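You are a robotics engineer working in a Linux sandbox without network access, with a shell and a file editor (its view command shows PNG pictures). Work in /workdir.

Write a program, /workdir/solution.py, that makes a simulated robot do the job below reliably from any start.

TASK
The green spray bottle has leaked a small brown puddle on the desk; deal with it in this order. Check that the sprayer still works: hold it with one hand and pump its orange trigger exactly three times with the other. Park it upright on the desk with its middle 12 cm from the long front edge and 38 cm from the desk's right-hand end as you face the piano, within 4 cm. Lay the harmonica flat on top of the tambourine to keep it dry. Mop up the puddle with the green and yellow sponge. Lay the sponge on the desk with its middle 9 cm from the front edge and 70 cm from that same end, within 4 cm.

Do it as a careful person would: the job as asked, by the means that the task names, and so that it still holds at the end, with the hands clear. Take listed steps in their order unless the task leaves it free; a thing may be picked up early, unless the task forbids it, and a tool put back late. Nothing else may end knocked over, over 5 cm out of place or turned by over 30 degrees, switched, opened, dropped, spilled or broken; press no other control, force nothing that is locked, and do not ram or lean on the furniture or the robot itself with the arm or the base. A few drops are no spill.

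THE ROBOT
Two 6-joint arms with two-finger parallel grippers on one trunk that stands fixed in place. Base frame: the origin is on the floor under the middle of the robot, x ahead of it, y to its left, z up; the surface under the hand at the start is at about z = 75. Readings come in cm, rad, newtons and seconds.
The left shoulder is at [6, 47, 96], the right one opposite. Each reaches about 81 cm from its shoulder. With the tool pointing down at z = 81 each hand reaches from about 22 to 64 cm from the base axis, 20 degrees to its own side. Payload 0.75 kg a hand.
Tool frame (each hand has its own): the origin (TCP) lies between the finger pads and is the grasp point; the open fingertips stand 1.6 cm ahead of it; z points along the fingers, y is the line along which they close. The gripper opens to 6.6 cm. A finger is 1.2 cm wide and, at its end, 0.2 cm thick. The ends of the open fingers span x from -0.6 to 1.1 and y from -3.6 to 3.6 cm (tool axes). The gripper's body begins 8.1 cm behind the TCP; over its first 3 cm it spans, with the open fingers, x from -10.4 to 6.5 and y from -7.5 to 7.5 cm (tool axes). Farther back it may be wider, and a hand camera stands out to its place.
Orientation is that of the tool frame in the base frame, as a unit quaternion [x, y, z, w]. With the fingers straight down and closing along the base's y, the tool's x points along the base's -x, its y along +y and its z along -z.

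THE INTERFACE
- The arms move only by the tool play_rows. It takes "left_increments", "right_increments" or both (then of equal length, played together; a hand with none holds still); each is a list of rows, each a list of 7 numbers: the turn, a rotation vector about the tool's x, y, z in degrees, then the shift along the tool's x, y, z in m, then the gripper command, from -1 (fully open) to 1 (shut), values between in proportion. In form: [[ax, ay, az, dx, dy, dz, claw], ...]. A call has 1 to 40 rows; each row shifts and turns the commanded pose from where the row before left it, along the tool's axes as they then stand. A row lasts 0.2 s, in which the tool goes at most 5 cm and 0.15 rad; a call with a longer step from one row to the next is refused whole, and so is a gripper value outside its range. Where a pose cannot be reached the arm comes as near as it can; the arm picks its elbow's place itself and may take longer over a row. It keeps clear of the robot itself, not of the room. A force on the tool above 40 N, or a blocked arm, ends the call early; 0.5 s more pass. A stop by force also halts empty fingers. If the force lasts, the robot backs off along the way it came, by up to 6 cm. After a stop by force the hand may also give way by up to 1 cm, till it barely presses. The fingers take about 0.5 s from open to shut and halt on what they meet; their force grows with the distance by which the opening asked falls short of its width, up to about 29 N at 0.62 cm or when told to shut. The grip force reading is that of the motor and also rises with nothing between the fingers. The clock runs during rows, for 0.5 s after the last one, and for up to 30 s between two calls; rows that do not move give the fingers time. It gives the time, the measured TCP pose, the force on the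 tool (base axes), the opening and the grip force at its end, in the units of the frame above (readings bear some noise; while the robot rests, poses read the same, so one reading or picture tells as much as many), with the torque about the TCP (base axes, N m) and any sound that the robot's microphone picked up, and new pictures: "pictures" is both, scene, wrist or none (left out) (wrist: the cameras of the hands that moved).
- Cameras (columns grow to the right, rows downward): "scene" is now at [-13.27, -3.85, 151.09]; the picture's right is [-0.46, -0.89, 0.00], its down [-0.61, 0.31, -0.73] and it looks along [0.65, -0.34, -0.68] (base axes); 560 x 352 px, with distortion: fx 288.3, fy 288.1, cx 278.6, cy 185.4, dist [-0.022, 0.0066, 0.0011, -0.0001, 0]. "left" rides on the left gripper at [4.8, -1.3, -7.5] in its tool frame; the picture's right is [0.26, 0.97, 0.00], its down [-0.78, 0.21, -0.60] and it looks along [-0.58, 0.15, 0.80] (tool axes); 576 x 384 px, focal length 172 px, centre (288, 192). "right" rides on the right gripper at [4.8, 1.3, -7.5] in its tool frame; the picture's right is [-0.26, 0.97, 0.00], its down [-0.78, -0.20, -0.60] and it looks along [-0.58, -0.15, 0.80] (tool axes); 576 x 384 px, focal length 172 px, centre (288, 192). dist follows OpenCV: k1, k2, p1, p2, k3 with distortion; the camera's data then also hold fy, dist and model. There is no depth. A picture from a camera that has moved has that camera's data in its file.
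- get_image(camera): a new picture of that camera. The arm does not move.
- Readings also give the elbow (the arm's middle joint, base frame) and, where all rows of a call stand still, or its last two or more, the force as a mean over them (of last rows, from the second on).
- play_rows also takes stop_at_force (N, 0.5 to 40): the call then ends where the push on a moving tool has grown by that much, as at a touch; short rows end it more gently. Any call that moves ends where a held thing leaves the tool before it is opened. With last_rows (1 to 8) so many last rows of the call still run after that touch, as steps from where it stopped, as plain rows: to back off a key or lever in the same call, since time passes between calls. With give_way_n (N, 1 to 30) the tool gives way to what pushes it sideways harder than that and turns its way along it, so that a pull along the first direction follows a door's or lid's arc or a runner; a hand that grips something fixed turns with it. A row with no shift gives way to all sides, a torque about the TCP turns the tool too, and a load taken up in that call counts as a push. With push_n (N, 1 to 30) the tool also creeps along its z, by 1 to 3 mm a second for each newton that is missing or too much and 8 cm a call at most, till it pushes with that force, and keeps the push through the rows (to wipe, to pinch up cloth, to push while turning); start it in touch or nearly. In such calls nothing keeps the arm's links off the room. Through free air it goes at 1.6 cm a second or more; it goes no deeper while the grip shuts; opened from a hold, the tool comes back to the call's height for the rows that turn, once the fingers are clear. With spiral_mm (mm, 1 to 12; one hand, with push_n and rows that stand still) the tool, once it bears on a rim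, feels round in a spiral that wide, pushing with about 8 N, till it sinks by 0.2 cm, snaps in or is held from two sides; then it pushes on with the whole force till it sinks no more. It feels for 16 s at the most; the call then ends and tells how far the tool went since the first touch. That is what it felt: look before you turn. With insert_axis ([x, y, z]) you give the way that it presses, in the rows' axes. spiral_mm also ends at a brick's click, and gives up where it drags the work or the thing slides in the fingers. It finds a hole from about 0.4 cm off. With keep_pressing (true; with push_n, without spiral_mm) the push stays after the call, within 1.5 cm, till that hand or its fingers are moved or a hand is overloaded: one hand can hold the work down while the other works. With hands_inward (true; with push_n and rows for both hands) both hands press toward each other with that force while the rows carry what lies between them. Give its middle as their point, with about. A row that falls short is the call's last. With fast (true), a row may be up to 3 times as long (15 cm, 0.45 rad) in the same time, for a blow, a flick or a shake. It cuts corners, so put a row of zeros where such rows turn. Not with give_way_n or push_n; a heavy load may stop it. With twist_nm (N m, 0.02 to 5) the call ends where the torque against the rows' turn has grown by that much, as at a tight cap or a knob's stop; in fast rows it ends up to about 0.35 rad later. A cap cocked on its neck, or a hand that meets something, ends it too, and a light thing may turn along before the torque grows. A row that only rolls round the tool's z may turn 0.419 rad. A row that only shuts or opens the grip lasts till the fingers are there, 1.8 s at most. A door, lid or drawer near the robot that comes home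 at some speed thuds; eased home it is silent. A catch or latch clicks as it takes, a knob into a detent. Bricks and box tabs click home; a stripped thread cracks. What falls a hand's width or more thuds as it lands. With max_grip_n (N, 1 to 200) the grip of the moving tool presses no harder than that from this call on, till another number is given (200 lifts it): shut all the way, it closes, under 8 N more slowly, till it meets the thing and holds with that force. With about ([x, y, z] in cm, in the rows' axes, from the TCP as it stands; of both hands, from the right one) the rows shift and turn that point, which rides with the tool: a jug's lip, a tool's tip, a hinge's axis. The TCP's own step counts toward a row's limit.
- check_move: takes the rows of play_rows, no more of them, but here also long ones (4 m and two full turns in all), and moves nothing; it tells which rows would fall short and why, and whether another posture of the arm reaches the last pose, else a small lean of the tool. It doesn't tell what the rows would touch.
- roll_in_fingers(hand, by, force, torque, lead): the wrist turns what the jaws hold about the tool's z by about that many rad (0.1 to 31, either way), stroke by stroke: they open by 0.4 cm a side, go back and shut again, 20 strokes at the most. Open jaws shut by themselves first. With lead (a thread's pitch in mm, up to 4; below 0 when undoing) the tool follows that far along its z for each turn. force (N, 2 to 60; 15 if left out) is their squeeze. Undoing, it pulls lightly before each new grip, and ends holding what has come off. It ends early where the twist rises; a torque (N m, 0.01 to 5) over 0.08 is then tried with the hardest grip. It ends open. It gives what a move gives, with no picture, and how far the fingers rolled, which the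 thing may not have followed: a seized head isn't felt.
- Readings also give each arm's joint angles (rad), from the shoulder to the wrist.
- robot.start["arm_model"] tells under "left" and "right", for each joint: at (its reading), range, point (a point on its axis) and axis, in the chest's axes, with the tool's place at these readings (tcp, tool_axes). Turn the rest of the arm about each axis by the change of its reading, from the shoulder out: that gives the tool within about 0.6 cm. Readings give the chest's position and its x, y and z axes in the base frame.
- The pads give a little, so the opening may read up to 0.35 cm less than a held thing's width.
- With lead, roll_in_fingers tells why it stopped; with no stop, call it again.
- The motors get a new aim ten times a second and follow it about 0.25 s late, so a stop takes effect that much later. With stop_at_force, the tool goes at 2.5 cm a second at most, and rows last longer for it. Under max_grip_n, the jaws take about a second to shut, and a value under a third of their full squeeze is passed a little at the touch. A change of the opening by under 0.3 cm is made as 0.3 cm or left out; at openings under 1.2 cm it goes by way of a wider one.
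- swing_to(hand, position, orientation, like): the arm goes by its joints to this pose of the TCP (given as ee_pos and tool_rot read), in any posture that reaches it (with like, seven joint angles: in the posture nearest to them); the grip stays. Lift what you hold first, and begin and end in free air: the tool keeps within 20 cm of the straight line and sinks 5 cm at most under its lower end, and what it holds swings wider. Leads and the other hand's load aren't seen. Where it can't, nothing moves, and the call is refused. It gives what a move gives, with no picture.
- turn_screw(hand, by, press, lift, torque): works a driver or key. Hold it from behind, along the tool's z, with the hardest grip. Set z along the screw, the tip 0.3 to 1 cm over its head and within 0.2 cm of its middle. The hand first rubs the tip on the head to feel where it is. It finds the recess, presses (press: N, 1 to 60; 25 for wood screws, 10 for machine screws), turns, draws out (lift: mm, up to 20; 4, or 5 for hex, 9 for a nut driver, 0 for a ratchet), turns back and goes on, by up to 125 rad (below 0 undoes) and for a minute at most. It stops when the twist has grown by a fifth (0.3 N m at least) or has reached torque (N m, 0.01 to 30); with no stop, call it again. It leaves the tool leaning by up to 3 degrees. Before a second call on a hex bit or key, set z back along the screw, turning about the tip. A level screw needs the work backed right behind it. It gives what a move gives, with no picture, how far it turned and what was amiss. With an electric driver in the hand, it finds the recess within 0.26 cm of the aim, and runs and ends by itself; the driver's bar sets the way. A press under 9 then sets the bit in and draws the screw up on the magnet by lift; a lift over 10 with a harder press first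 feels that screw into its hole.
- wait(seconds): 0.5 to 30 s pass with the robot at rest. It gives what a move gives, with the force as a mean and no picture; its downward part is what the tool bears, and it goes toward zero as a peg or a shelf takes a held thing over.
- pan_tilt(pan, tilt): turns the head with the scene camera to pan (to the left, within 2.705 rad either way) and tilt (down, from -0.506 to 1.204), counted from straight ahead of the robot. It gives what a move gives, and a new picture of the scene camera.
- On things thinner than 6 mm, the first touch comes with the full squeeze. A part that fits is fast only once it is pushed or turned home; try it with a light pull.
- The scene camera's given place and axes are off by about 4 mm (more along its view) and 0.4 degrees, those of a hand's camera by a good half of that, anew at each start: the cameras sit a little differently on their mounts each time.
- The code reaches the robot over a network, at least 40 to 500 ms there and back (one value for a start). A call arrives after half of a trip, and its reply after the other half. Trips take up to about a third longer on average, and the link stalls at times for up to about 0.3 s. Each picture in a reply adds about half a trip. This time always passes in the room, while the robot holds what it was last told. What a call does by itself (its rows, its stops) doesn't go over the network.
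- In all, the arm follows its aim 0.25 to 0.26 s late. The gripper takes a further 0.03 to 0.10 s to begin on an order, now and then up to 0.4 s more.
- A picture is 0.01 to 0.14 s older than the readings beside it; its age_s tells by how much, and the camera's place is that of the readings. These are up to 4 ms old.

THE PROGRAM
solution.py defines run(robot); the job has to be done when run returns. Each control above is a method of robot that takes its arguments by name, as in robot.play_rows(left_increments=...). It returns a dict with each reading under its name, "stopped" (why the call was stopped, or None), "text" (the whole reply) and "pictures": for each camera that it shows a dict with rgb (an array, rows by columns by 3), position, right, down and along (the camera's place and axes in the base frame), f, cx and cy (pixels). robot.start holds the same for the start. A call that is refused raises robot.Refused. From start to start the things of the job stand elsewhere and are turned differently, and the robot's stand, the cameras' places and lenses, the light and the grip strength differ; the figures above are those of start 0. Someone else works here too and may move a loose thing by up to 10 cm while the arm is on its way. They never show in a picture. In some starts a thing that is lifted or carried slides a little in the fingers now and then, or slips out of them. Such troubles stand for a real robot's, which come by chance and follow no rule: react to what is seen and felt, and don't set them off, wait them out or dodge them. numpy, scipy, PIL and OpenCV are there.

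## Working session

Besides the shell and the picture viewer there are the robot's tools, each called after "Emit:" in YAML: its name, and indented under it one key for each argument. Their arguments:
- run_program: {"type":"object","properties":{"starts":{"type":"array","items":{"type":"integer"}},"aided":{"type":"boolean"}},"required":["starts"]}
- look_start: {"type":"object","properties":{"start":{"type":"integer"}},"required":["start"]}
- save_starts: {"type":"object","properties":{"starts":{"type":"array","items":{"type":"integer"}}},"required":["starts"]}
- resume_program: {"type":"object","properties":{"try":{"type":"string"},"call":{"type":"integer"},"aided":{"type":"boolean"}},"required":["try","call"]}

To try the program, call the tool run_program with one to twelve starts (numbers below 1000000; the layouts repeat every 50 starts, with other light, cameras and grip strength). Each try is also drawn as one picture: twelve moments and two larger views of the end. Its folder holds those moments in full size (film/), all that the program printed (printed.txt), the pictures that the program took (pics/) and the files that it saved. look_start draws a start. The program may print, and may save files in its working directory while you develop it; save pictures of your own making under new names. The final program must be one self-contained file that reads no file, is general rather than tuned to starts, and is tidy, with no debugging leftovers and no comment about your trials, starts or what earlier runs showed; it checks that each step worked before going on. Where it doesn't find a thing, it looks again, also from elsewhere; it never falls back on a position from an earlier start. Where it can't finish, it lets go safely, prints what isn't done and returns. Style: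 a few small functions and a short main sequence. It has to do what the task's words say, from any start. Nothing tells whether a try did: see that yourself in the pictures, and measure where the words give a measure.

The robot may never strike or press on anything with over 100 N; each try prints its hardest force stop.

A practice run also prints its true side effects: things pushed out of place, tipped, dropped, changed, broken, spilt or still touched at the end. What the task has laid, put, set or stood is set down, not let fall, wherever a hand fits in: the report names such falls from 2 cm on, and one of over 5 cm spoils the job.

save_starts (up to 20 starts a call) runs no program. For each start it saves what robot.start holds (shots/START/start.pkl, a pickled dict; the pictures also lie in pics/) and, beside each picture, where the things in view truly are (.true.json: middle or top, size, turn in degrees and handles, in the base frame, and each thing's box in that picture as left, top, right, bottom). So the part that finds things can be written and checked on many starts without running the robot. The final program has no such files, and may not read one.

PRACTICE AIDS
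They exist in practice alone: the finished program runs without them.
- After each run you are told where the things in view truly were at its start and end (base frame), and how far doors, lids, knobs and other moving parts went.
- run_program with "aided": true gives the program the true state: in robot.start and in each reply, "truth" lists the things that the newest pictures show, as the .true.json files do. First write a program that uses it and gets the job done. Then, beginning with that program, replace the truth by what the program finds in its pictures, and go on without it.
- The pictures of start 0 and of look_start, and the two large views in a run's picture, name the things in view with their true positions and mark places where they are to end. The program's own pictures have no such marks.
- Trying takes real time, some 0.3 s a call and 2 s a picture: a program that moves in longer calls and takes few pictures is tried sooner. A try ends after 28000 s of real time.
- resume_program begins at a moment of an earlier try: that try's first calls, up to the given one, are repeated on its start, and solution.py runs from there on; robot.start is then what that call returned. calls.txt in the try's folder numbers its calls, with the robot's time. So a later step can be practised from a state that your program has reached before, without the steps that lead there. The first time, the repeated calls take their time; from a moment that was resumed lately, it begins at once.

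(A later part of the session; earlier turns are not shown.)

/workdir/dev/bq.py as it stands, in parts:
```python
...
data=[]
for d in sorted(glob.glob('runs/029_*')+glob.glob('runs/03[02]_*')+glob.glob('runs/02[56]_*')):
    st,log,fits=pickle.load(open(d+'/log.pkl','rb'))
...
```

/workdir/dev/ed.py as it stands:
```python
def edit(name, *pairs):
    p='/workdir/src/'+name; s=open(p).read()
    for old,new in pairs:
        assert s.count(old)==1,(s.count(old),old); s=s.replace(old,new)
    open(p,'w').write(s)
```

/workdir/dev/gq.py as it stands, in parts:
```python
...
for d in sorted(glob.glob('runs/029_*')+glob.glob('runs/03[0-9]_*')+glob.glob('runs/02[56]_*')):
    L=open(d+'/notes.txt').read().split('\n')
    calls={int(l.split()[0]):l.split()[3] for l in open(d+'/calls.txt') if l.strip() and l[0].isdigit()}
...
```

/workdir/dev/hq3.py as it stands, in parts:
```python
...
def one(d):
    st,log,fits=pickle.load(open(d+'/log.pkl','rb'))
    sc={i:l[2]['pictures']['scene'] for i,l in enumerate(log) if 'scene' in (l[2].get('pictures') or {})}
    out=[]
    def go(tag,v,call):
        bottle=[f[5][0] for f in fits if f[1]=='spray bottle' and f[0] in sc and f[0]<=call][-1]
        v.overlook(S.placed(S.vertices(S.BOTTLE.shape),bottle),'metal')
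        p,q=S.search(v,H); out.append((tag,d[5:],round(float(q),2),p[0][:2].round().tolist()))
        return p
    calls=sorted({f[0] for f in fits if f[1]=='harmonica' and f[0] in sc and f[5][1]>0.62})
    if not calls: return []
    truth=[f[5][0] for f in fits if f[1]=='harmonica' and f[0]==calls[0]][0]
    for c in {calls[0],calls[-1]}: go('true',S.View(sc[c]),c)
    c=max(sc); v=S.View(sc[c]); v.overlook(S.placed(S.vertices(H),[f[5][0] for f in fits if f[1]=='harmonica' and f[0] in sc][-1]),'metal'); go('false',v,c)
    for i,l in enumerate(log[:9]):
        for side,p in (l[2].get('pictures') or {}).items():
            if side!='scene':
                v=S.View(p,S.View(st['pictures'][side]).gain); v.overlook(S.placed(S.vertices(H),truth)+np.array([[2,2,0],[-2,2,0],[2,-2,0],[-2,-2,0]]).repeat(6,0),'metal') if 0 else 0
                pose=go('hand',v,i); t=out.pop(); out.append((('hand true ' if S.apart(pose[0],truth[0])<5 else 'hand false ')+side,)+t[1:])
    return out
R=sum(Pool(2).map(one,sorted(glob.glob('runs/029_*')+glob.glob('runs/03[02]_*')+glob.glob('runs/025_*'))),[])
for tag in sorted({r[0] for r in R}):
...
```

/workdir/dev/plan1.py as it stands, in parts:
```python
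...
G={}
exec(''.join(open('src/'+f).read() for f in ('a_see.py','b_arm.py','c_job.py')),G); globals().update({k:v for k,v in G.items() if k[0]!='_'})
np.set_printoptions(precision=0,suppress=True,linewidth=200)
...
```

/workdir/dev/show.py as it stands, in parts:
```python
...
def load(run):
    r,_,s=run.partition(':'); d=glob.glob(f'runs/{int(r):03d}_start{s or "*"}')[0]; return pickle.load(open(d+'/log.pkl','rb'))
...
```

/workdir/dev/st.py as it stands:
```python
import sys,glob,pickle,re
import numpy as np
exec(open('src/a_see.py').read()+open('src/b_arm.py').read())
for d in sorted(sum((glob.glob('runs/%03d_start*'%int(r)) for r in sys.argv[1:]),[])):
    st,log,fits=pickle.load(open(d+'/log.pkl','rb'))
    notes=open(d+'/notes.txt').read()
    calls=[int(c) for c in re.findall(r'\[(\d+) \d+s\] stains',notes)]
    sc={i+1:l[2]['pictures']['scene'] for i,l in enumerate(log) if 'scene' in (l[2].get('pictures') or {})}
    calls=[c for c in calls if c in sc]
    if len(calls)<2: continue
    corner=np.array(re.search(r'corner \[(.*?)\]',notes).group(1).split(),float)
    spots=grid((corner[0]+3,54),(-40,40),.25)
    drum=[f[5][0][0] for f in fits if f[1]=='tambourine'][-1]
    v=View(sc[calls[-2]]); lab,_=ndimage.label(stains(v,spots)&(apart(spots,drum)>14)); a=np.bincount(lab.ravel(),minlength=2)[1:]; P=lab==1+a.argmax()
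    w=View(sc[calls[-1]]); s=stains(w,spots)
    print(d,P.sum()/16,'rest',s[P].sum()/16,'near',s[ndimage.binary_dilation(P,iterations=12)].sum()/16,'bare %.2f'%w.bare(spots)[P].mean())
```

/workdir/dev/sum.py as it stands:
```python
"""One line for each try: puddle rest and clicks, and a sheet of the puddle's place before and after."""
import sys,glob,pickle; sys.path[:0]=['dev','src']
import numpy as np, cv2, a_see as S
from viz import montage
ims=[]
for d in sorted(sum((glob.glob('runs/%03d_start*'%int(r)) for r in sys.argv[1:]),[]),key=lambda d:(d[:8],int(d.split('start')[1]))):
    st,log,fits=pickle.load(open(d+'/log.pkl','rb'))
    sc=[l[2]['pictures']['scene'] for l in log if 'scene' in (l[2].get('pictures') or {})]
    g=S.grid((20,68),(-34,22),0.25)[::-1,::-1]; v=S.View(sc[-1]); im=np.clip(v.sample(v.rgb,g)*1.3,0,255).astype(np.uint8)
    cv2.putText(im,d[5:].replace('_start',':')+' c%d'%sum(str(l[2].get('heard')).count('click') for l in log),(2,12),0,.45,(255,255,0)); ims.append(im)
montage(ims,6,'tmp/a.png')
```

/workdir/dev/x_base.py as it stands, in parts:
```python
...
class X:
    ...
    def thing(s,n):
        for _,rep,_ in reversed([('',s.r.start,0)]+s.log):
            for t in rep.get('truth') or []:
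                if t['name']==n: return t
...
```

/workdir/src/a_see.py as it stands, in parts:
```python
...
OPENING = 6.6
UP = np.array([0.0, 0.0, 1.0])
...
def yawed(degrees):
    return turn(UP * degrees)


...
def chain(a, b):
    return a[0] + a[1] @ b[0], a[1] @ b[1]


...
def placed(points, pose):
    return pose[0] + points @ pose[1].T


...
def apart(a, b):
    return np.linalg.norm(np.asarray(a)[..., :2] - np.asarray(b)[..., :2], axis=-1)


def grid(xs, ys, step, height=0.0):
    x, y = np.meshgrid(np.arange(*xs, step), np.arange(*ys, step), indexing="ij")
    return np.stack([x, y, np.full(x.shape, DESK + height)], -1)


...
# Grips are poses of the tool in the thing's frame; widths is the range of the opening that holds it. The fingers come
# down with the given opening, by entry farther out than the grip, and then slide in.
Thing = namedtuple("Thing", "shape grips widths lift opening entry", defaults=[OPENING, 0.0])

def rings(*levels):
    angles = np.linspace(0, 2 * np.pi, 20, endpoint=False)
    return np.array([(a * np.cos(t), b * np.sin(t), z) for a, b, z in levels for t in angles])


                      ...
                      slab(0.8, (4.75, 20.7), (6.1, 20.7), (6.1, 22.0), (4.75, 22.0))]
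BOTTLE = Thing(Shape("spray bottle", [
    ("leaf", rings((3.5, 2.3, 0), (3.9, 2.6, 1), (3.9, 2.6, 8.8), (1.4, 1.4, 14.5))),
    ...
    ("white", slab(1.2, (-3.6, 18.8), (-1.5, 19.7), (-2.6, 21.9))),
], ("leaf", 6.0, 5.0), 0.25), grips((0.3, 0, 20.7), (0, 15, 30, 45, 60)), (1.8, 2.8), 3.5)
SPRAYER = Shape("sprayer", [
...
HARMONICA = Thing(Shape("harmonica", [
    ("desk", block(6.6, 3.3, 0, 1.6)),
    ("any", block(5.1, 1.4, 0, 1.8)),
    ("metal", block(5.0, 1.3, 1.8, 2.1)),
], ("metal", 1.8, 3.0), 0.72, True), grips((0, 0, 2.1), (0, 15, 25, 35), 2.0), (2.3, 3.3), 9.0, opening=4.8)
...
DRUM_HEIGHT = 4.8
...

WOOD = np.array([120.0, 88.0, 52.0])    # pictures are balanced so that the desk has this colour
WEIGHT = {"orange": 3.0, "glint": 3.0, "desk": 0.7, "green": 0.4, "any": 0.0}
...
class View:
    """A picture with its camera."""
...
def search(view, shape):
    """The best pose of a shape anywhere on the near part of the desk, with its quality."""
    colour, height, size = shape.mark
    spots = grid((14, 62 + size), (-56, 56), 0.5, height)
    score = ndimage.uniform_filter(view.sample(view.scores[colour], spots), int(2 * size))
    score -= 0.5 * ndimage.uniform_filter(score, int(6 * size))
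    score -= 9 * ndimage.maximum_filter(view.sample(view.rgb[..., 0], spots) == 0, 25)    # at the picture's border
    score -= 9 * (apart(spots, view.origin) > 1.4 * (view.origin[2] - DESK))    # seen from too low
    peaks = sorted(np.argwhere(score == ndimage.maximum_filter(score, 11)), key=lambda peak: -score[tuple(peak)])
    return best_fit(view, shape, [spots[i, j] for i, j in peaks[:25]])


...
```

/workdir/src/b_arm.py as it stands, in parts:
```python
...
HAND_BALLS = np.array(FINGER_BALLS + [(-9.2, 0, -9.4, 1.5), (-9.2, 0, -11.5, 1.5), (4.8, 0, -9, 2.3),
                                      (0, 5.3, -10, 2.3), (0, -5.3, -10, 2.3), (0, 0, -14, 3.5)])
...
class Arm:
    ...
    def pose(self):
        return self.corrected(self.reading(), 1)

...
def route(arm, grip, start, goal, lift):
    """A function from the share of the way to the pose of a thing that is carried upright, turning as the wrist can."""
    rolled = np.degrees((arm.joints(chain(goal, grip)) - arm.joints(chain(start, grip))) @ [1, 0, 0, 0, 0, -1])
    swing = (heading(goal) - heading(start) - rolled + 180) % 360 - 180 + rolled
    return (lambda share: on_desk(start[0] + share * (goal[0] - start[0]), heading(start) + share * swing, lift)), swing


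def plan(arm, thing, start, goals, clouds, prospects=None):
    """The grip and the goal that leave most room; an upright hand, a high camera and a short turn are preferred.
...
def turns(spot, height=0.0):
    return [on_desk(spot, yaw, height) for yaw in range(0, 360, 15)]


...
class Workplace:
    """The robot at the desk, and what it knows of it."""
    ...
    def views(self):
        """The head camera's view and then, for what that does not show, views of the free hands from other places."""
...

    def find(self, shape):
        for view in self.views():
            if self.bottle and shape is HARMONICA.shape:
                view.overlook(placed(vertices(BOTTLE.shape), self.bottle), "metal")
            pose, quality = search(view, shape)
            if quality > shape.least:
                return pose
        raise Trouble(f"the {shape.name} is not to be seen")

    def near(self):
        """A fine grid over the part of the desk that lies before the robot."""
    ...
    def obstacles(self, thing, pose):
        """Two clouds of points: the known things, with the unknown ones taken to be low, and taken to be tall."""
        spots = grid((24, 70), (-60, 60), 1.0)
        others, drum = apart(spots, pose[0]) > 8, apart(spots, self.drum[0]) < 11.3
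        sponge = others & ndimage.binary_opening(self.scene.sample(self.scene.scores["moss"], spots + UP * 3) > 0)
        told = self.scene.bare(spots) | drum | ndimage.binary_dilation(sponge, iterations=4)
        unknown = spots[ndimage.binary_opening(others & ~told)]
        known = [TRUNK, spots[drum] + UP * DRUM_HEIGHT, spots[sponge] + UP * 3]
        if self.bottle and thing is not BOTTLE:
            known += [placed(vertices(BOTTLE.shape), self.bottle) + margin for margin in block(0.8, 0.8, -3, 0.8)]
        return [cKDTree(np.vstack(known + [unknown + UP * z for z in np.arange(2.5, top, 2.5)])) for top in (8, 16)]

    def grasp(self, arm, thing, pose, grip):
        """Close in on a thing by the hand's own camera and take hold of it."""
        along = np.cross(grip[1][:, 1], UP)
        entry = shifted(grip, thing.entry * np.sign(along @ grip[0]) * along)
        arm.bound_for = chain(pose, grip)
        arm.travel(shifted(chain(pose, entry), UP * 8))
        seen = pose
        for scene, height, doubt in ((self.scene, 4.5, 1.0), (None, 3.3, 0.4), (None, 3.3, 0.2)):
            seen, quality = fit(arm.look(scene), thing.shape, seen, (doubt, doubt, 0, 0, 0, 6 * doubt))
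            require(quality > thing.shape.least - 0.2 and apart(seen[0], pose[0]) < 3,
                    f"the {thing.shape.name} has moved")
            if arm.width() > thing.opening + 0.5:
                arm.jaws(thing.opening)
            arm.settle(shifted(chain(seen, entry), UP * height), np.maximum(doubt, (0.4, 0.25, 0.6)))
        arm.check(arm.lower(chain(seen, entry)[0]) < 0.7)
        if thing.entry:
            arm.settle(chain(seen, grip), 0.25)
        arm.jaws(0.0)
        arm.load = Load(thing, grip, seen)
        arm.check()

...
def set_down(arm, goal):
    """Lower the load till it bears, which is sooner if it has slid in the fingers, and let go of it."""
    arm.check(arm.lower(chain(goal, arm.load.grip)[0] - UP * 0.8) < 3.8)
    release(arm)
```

```bash
cd /workdir; python - <<'E'
import sys; sys.path.insert(0,'dev'); from ed import edit
edit('a_see.py',
('''spots = grid((14, 62 + size), (-56, 56), 0.5, height)''','''spots = grid((14, 62 + size), (-48, 48), 0.5, height)'''),
('''# down with the given opening, by entry farther out than the grip, and then slide in.
Thing = namedtuple("Thing", "shape grips widths lift opening entry", defaults=[OPENING, 0.0])''',
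'''# down with the given opening, by entry farther out than the grip, and then slide in. It may sink in them by slide.
Thing = namedtuple("Thing", "shape grips widths lift opening entry slide", defaults=[OPENING, 0.0, 1.3])'''),
('''(1.8, 2.8), 3.5)''','''(1.8, 2.8), 3.5, slide=2.6)'''))
edit('b_arm.py',
('''    def find(self, shape):
        for view in self.views():
''','''    def find(self, shape):
        """Where the head camera shows a shape, or else where two of the hands' views agree on it."""
        sightings = []
        for view in self.views():
'''),
('''            if quality > shape.least:
                return pose
''','''            if quality > shape.least:
                if view is self.scene or any(apart(pose[0], spot) < 3 for spot in sightings):
                    return pose
                sightings.append(pose[0])
'''),
('''thing.shape.least - 0.2 and''','''thing.shape.least - 0.15 and'''),
('''- UP * 0.8) < 3.8)''','''- UP * 0.8) < 1.3 + arm.load.thing.slide)'''))
E
grep -n "slide" src/*.py | cut -c1-150; cat dev/plan1.py | head -50
```

```text
src/a_see.py:81:# down with the given opening, by entry farther out than the grip, and then slide in. It may sink in them by slide.
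src/a_see.py:82:Thing = namedtuple("Thing", "shape grips widths lift opening entry slide", defaults=[OPENING, 0.0, 1.3])
src/a_see.py:128:], ("leaf", 6.0, 5.0), 0.25), grips((0.3, 0, 20.7), (0, 15, 30, 45, 60)), (1.8, 2.8), 3.5, slide=2.6)
src/b_arm.py:434:    arm.check(arm.lower(chain(goal, arm.load.grip)[0] - UP * 0.8) < 1.3 + arm.load.thing.slide)
"""Offline planning over the known layouts, with a made-up scene."""
import sys,time,pickle; sys.path[:0]=['dev','src','.']
import numpy as np, v1
G={}
exec(''.join(open('src/'+f).read() for f in ('a_see.py','b_arm.py','c_job.py')),G); globals().update({k:v for k,v in G.items() if k[0]!='_'})
np.set_printoptions(precision=0,suppress=True,linewidth=200)
CAM=np.array([-13,-4,150.])
class Scene:
    def __init__(s,bodies): s.bodies=bodies
    def bare(s,pts):
        out=np.ones(pts.shape[:-1],bool)
        for pose,half,h,rnd in s.bodies:
            for z in np.linspace(0,h,12):
                q=(pts+(CAM-pts)*(z/75)-pose[0])@pose[1]
                out&=~((np.hypot(q[...,0]/half[0],q[...,1]/half[1])<1) if rnd else ((np.abs(q[...,0])<half[0])&(np.abs(q[...,1])<half[1])))
        return out
class R:
    Refused=Exception
class Relay(Exception): pass
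def setup(s):
    r=R(); r.start=pickle.load(open(f'shots/{s}/start.pkl','rb')); pl=Workplace(r); th=v1.truth(s); c=np.r_[v1.corner(s),0]; pl.corner=c
    P={n:v1.true_pose(th[n]) for n in ('plant mister','harmonica','sponge','tambourine')}
    pl.drum=P['tambourine']; return pl,th,c,P
def bodies(c,P,skip=()):
    b=[(on_desk(c+[38,77,0]),(9,9),7,True),(on_desk(c+[35,28,0]),(7,7),20,True),(on_desk(c+[38,112,0]),(5,5),10,True),(P['tambourine'],(10.5,10.5),4.8,True),
       (P['plant mister'],(3.9,2.6),22,True),(P['sponge'],(4.75,3.25),3.2,False),(P['harmonica'],(5,1.4),2.1,False)]
    return b
def trial(pl,c,P,name,arm,thing,goals,puddle=True):
    log=[]
    pl.scene=Scene(bodies(c,P)); pl.bottle=P['plant mister']
    G['stains']=lambda v,sp:(apart(sp,c+[16,65,0])<3.8)&puddle
    pl.find=lambda shape:P[name]
    def grasp(a,t,pose,grip): a.load=Load(t,grip,pose); log.append('%s lean %2.0f'%(a.side[0],np.degrees(np.arccos(-grip[1][2,2]))))
    def setd(a,goal): a.load=None; P[name]=goal; pl.scene=Scene(bodies(c,P)); log.append('-> %s %.0f'%(goal[0][:2],heading(goal)))
    pl.grasp=grasp; pl.survey=lambda:None; G['carry']=lambda *a:None; G['set_down']=setd
    last=[]
    def pln(*a):
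        w=plan(*a); last.append(w.slack); return w
    G['plan']=pln; t=time.time()
    try: goal=pl.bring(arm,thing,goals); ok='ok  '
    except Trouble as e: ok='FAIL'; goal=None
    return goal,'%s first %.1f last %.1f %s %.0fs'%(ok,last[0],last[-1],' '.join(log),time.time()-t)
if __name__=='__main__':
    what=sys.argv[1]; move=float(sys.argv[2]); rng=np.random.default_rng(int(sys.argv[5]) if len(sys.argv)>5 else 0)
    for s in range(int(sys.argv[3]),int(sys.argv[4])):
        pl,th,c,P=setup(s); name={'h':'harmonica','s':'sponge','b':'plant mister'}[what]
        if what!='b': P['plant mister']=on_desk(c+[12,38,0],-105)
        if what=='s': P['harmonica']=on_desk(P['tambourine'][0])
        p0=P[name]
        while move:
```

```bash
cd /workdir; python - <<'E'
import json,glob
seen=set()
for f in sorted(glob.glob('shots/4/pics/*.true.json')):
    j=json.load(open(f)); th=j if isinstance(j,list) else j.get('things',j)
    for t in (th if isinstance(th,list) else th.values()):
        if t['name'] not in seen: seen.add(t['name']); print({k:v for k,v in t.items() if k!='box'}) if any(w in t['name'] for w in ('jug','head','water','mug')) else 0
E
python dev/show.py r29:78 84 86 r32:104 95n 95zn
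```

```text
{'name': 'water jug', 'centre': [53.0, -32.0, 82.2], 'size': [17.3, 12.0, 14.5], 'yaw': 110.0, 'tilt': 0, 'foot_top_z': [75.0, 89.5], 'handles': [[50.2, -24.5, 83.0]]}
{'name': 'wireless headphones', 'centre': [56.0, 17.0, 78.7], 'size': [16.5, 18.3, 7.3], 'yaw': -90.0, 'tilt': 0, 'foot_top_z': [75.0, 82.3], 'handles': [[64.5, 17.0, 76.7]]}
{'name': 'water bottle', 'centre': [47.2, -55.8, 85.6], 'size': [6.4, 6.4, 21.3], 'yaw': -90.0, 'tilt': 0, 'foot_top_z': [75.0, 96.3]}
```

View /workdir/tmp/a.png

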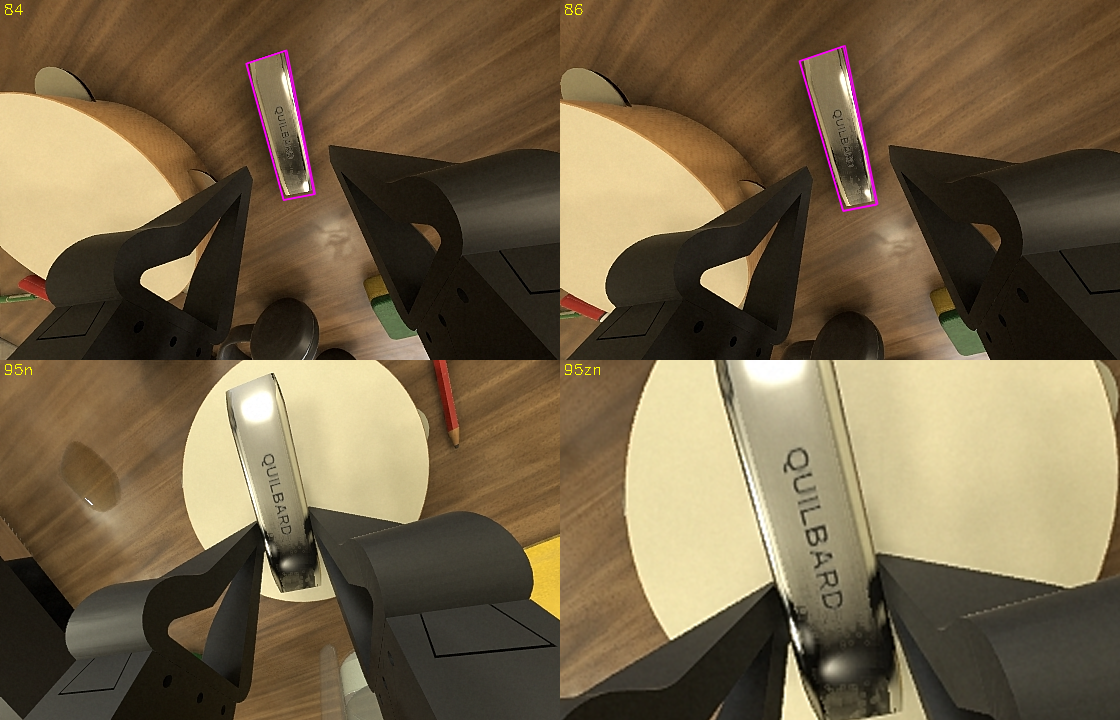

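```bash
cd /workdir; python - <<'E'
import sys; sys.path.insert(0,'dev'); from ed import edit
edit('b_arm.py',('''thing.shape.least - 0.15 and''','''thing.shape.least - 0.2 and'''))
E
cat > dev/plan2.py <<'E'
"""Replay the harmonica's direct plan on logged pictures; true clearance to the jug and the headphones."""
import sys,glob,pickle,re
import numpy as np
from multiprocessing import Pool
src=''.join(open('src/'+f).read() for f in ('a_see.py','b_arm.py','c_job.py'))
for a,b in zip(sys.argv[1::2],sys.argv[2::2]): assert a in src,a; src=src.replace(a,b)
exec(src)
class R: Refused=Exception
def one(d):
    st,log,fits=pickle.load(open(d+'/log.pkl','rb')); notes=open(d+'/notes.txt').read()
    sc={i:l[2]['pictures']['scene'] for i,l in enumerate(log) if 'scene' in (l[2].get('pictures') or {})}
    r=R(); r.start=st; pl=Workplace(r); pl.corner=np.array(re.search(r'corner \[(.*?)\]',notes).group(1).split(),float)
    c=np.round((pl.corner-[3,0,0])/5)*5+[3,0,0]
    jug=c+[35,28,0]; dr=yawed(110)[:,0]
    J=np.vstack([rings((r_,r_,z))+jug-2.65*dr+[0,0,75] for r_,z in ((5,3),(5.5,8),(6,12),(6,14.5))]+[jug+dr*t+[0,0,75+z] for t in (4,5,6,7,8,8.6) for z in (4,8,12.5)])
    HP=np.vstack([rings((7.5,8.5,z),(4,4,z))+c+[38,77,75] for z in (3,6.5)])
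    trees=cKDTree(J),cKDTree(HP); out=[]
    for call in sorted({f[0] for f in fits if f[1]=='harmonica' and f[0] in sc and f[5][1]>0.62})[:2]:
        last=lambda n:[f[5][0] for f in fits if f[1]==n and f[0] in sc and f[0]<=call][-1]
        pl.scene=View(sc[call]); pl.bottle,pl.drum=last('spray bottle'),last('tambourine'); pose=last('harmonica'); right=pl.right
        reach = apart(pl.drum[0], right.shoulder)
        spot = pl.drum[0] + (right.shoulder - pl.drum[0]) / reach * np.clip(reach - 68, 1.0, 3.5)
        w=plan(right,HARMONICA,pose,turns(spot,DRUM_HEIGHT),pl.obstacles(HARMONICA,pose))
        if w.slack<-0.5: out.append((d[5:],call,w.slack,None)); continue
        way,_=route(right,w.grip,pose,w.goal,9)
        P=[chain(p,w.grip) for p in [pose,w.goal]+[way(s) for s in np.linspace(0,1,9)]]
        cl=[min((t.query(placed(HAND_BALLS[:,:3],p))[0]-HAND_BALLS[:,3]).min() for p in P) for t in trees]
        out.append((d[5:],call,w.slack,cl,np.degrees(np.arccos(-w.grip[1][2,2]))))
    return out
Rs=sum(Pool(2).map(one,sorted(glob.glob('runs/029_*')+glob.glob('runs/03[02]_*')+glob.glob('runs/02[56]_*'))),[])
ok=[r for r in Rs if r[3]]
print(len(Rs),'plans,',len(ok),'direct; slack<0.5:',sum(r[2]<0.5 for r in ok),'mean slack %.2f lean %.1f'%(np.mean([r[2] for r in ok]),np.mean([r[4] for r in ok])))
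for k,n in enumerate(('jug','headphones')): print(n,['%s %.1f'%(r[0],r[3][k]) for r in sorted(ok,key=lambda r:r[3][k])[:9]])
E
python dev/plan2.py; python dev/plan2.py "centres[:, 2] - DESK) - radii for cloud in clouds)" "centres[:, 2] - DESK) - radii for cloud in clouds)" "for top in (8, 16)]" "for top in (8, 16)]" "unknown = spots[ndimage.binary_opening(others & ~told)]" "unknown = ndimage.binary_opening(others & ~told)" "return [cKDTree(np.vstack(known + [unknown + UP * z for z in np.arange(2.5, top, 2.5)])) for top in (8, 16)]" "return [cKDTree(np.vstack(known + [spots[feet] + UP * z for z in np.arange(2.5, top, 2.5)])) for feet, top in ((unknown, 8), (ndimage.binary_dilation(unknown, iterations=4), 16))]"
```

```text
65 plans, 48 direct; slack<0.5: 7 mean slack 1.58 lean 22.0
jug ['032_start104 -0.5', '032_start104 -0.5', '032_start110 2.2', '029_start23 3.1', '030_start65 3.2', '026_start27 3.5', '026_start29 4.2', '032_start102 4.2', '030_start115 4.3']
headphones ['026_start24 3.4', '025_start18 3.6', '032_start111 4.4', '026_start26 4.5', '032_start111 4.8', '026_start29 5.0', '026_start27 7.2', '032_start107 7.2', '029_start23 7.6']
65 plans, 48 direct; slack<0.5: 8 mean slack 1.51 lean 22.1
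jug ['030_start65 3.2', '025_start22 5.3', '032_start104 5.4', '032_start104 5.4', '032_start113 5.8', '032_start110 6.0', '029_start59 6.0', '030_start109 6.1', '025_start21 6.2']
headphones ['025_start18 3.6', '026_start24 3.9', '032_start111 4.4', '026_start26 4.5', '032_start111 4.8', '026_start29 5.0', '026_start27 7.2', '032_start107 7.2', '029_start23 7.6']
```

```bash
cd /workdir; python - <<'E'
import sys; sys.path.insert(0,'dev'); from ed import edit
edit('b_arm.py',
('''"""Two clouds of points: the known things, with the unknown ones taken to be low, and taken to be tall."""''',
 '''"""Two clouds of points: the known things, with the unknown ones taken to be low, and to be tall and wide."""'''),
('''unknown = spots[ndimage.binary_opening(others & ~told)]''','''unknown = ndimage.binary_opening(others & ~told)'''),
('''        return [cKDTree(np.vstack(known + [unknown + UP * z for z in np.arange(2.5, top, 2.5)])) for top in (8, 16)]
''','''        return [cKDTree(np.vstack(known + [spots[feet] + UP * z for z in np.arange(2.5, top, 2.5)]))
                for feet, top in ((unknown, 8), (ndimage.binary_dilation(unknown, iterations=4), 16))]
'''))
E
./mk.sh dev/debug.py; python dev/st.py 30 32 | awk '{print $1,$2,$4,$6,$8}' | tr '\n' ';'; python dev/sum.py 30 32
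```

```text
runs/030_start103 38.6875 0.0 0.0 1.00;runs/030_start109 38.75 0.0 0.0 1.00;runs/030_start115 56.75 0.0 0.0 1.00;runs/030_start12 38.0 0.0 0.0 1.00;runs/030_start62 40.125 0.0 0.0 1.00;runs/030_start65 39.0625 0.0 0.0 1.00;runs/030_start71 42.6875 0.0 0.0 1.00;runs/030_start77 39.375 0.0 0.0 1.00;runs/032_start101 38.3125 0.0 0.0 1.00;runs/032_start102 40.4375 0.0 0.0 1.00;runs/032_start104 39.25 0.0 0.0 1.00;runs/032_start105 39.75 0.0 0.0 1.00;runs/032_start106 40.6875 0.0 0.0 1.00;runs/032_start107 39.4375 0.0 0.0 1.00;runs/032_start108 38.8125 0.0 0.0 1.00;runs/032_start110 37.375 0.0 0.0 1.00;runs/032_start111 40.8125 0.0 0.0 1.00;runs/032_start113 38.6875 0.0 0.0 1.00;runs/032_start116 40.0625 0.0 0.0 1.00;
```

View /workdir/tmp/a.png

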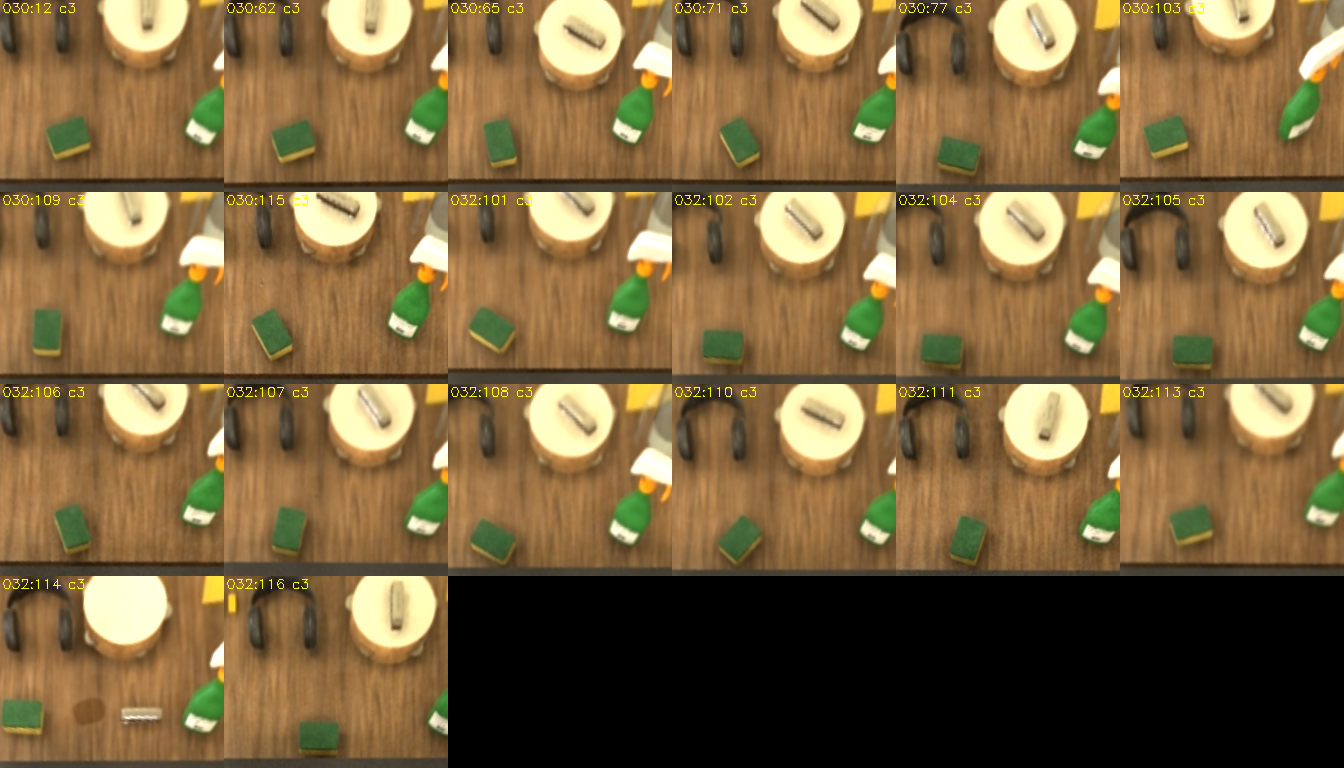

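```bash
cd /workdir; ls runs/032_start104; python - <<'E'
import glob,re,numpy as np
np.set_printoptions(precision=1,suppress=True,linewidth=200)
C=[];B=[];Sp=[]
for d in sorted(glob.glob('runs/029_*')+glob.glob('runs/03[02]_*')+glob.glob('runs/02[56]_*')):
    notes=open(d+'/notes.txt').read()
    c=np.array(re.search(r'corner \[(.*?)\]',notes).group(1).split(),float)
    t=np.round((c-[3,0,0])/5)*5+[3,0,0]; C.append(np.r_[(c-t)[:2],t[1]])
    m=re.findall(r'fit \d+ spray bottle \[(.*?)\] \[(.*?)\]',notes)[-1]; p=np.array(m[0].split(),float); y=np.radians(float(m[1].split()[0]))
    B.append((p+1.15*np.array([np.cos(y),np.sin(y),0])-c-[12,38,0])[:2])
    m=re.findall(r'fit \d+ sponge \[(.*?)\]',notes)
    if m: Sp.append((np.array(m[-1].split(),float)-c-[9,70,0])[:2])
for n,a in (('corner',C),('bottle',B),('sponge',Sp)):
    a=np.array(a); print(n,'mean',a.mean(0).round(2).tolist(),'sd',a.std(0).round(2).tolist(),'min',a.min(0),'max',a.max(0))
C=np.array(C)
for y in (-60,-65,-70): print(y,C[C[:,2]==y][:,1])
E
```

```text
calls.txt
film
film.png
log.pkl
notes.txt
pics
printed.txt
solution.py
corner mean [0.16, -0.2, -63.89] sd [0.74, 0.7, 2.96] min [ -1.1  -1.2 -70. ] max [  2.2   2.  -60. ]
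bottle mean [-0.94, -0.47] sd [1.31, 2.6] min [-9.2 -2. ] max [ 0.6 16.3]
sponge mean [0.07, -0.12] sd [0.49, 0.66] min [-1.4 -1.6] max [0.9 1.2]
-60 [ 0.2 -0.2  0.8  2.  -0.2 -1.   0.  -0.5  0.  -1.   0.5 -1.  -0.8  0.2]
-65 [ 0.2  0.2 -0.2 -0.8  0.  -0.2 -1.2 -0.2 -0.5 -0.5 -1.   0.2 -0.5 -0.2  0.8  0.5 -0.2 -0.2  0.5  0.8 -0.5  0.2 -0.8 -1.2 -1.2 -1.  -1. ]
-70 [ 1.5  0.  -0.5 -0.8]
```

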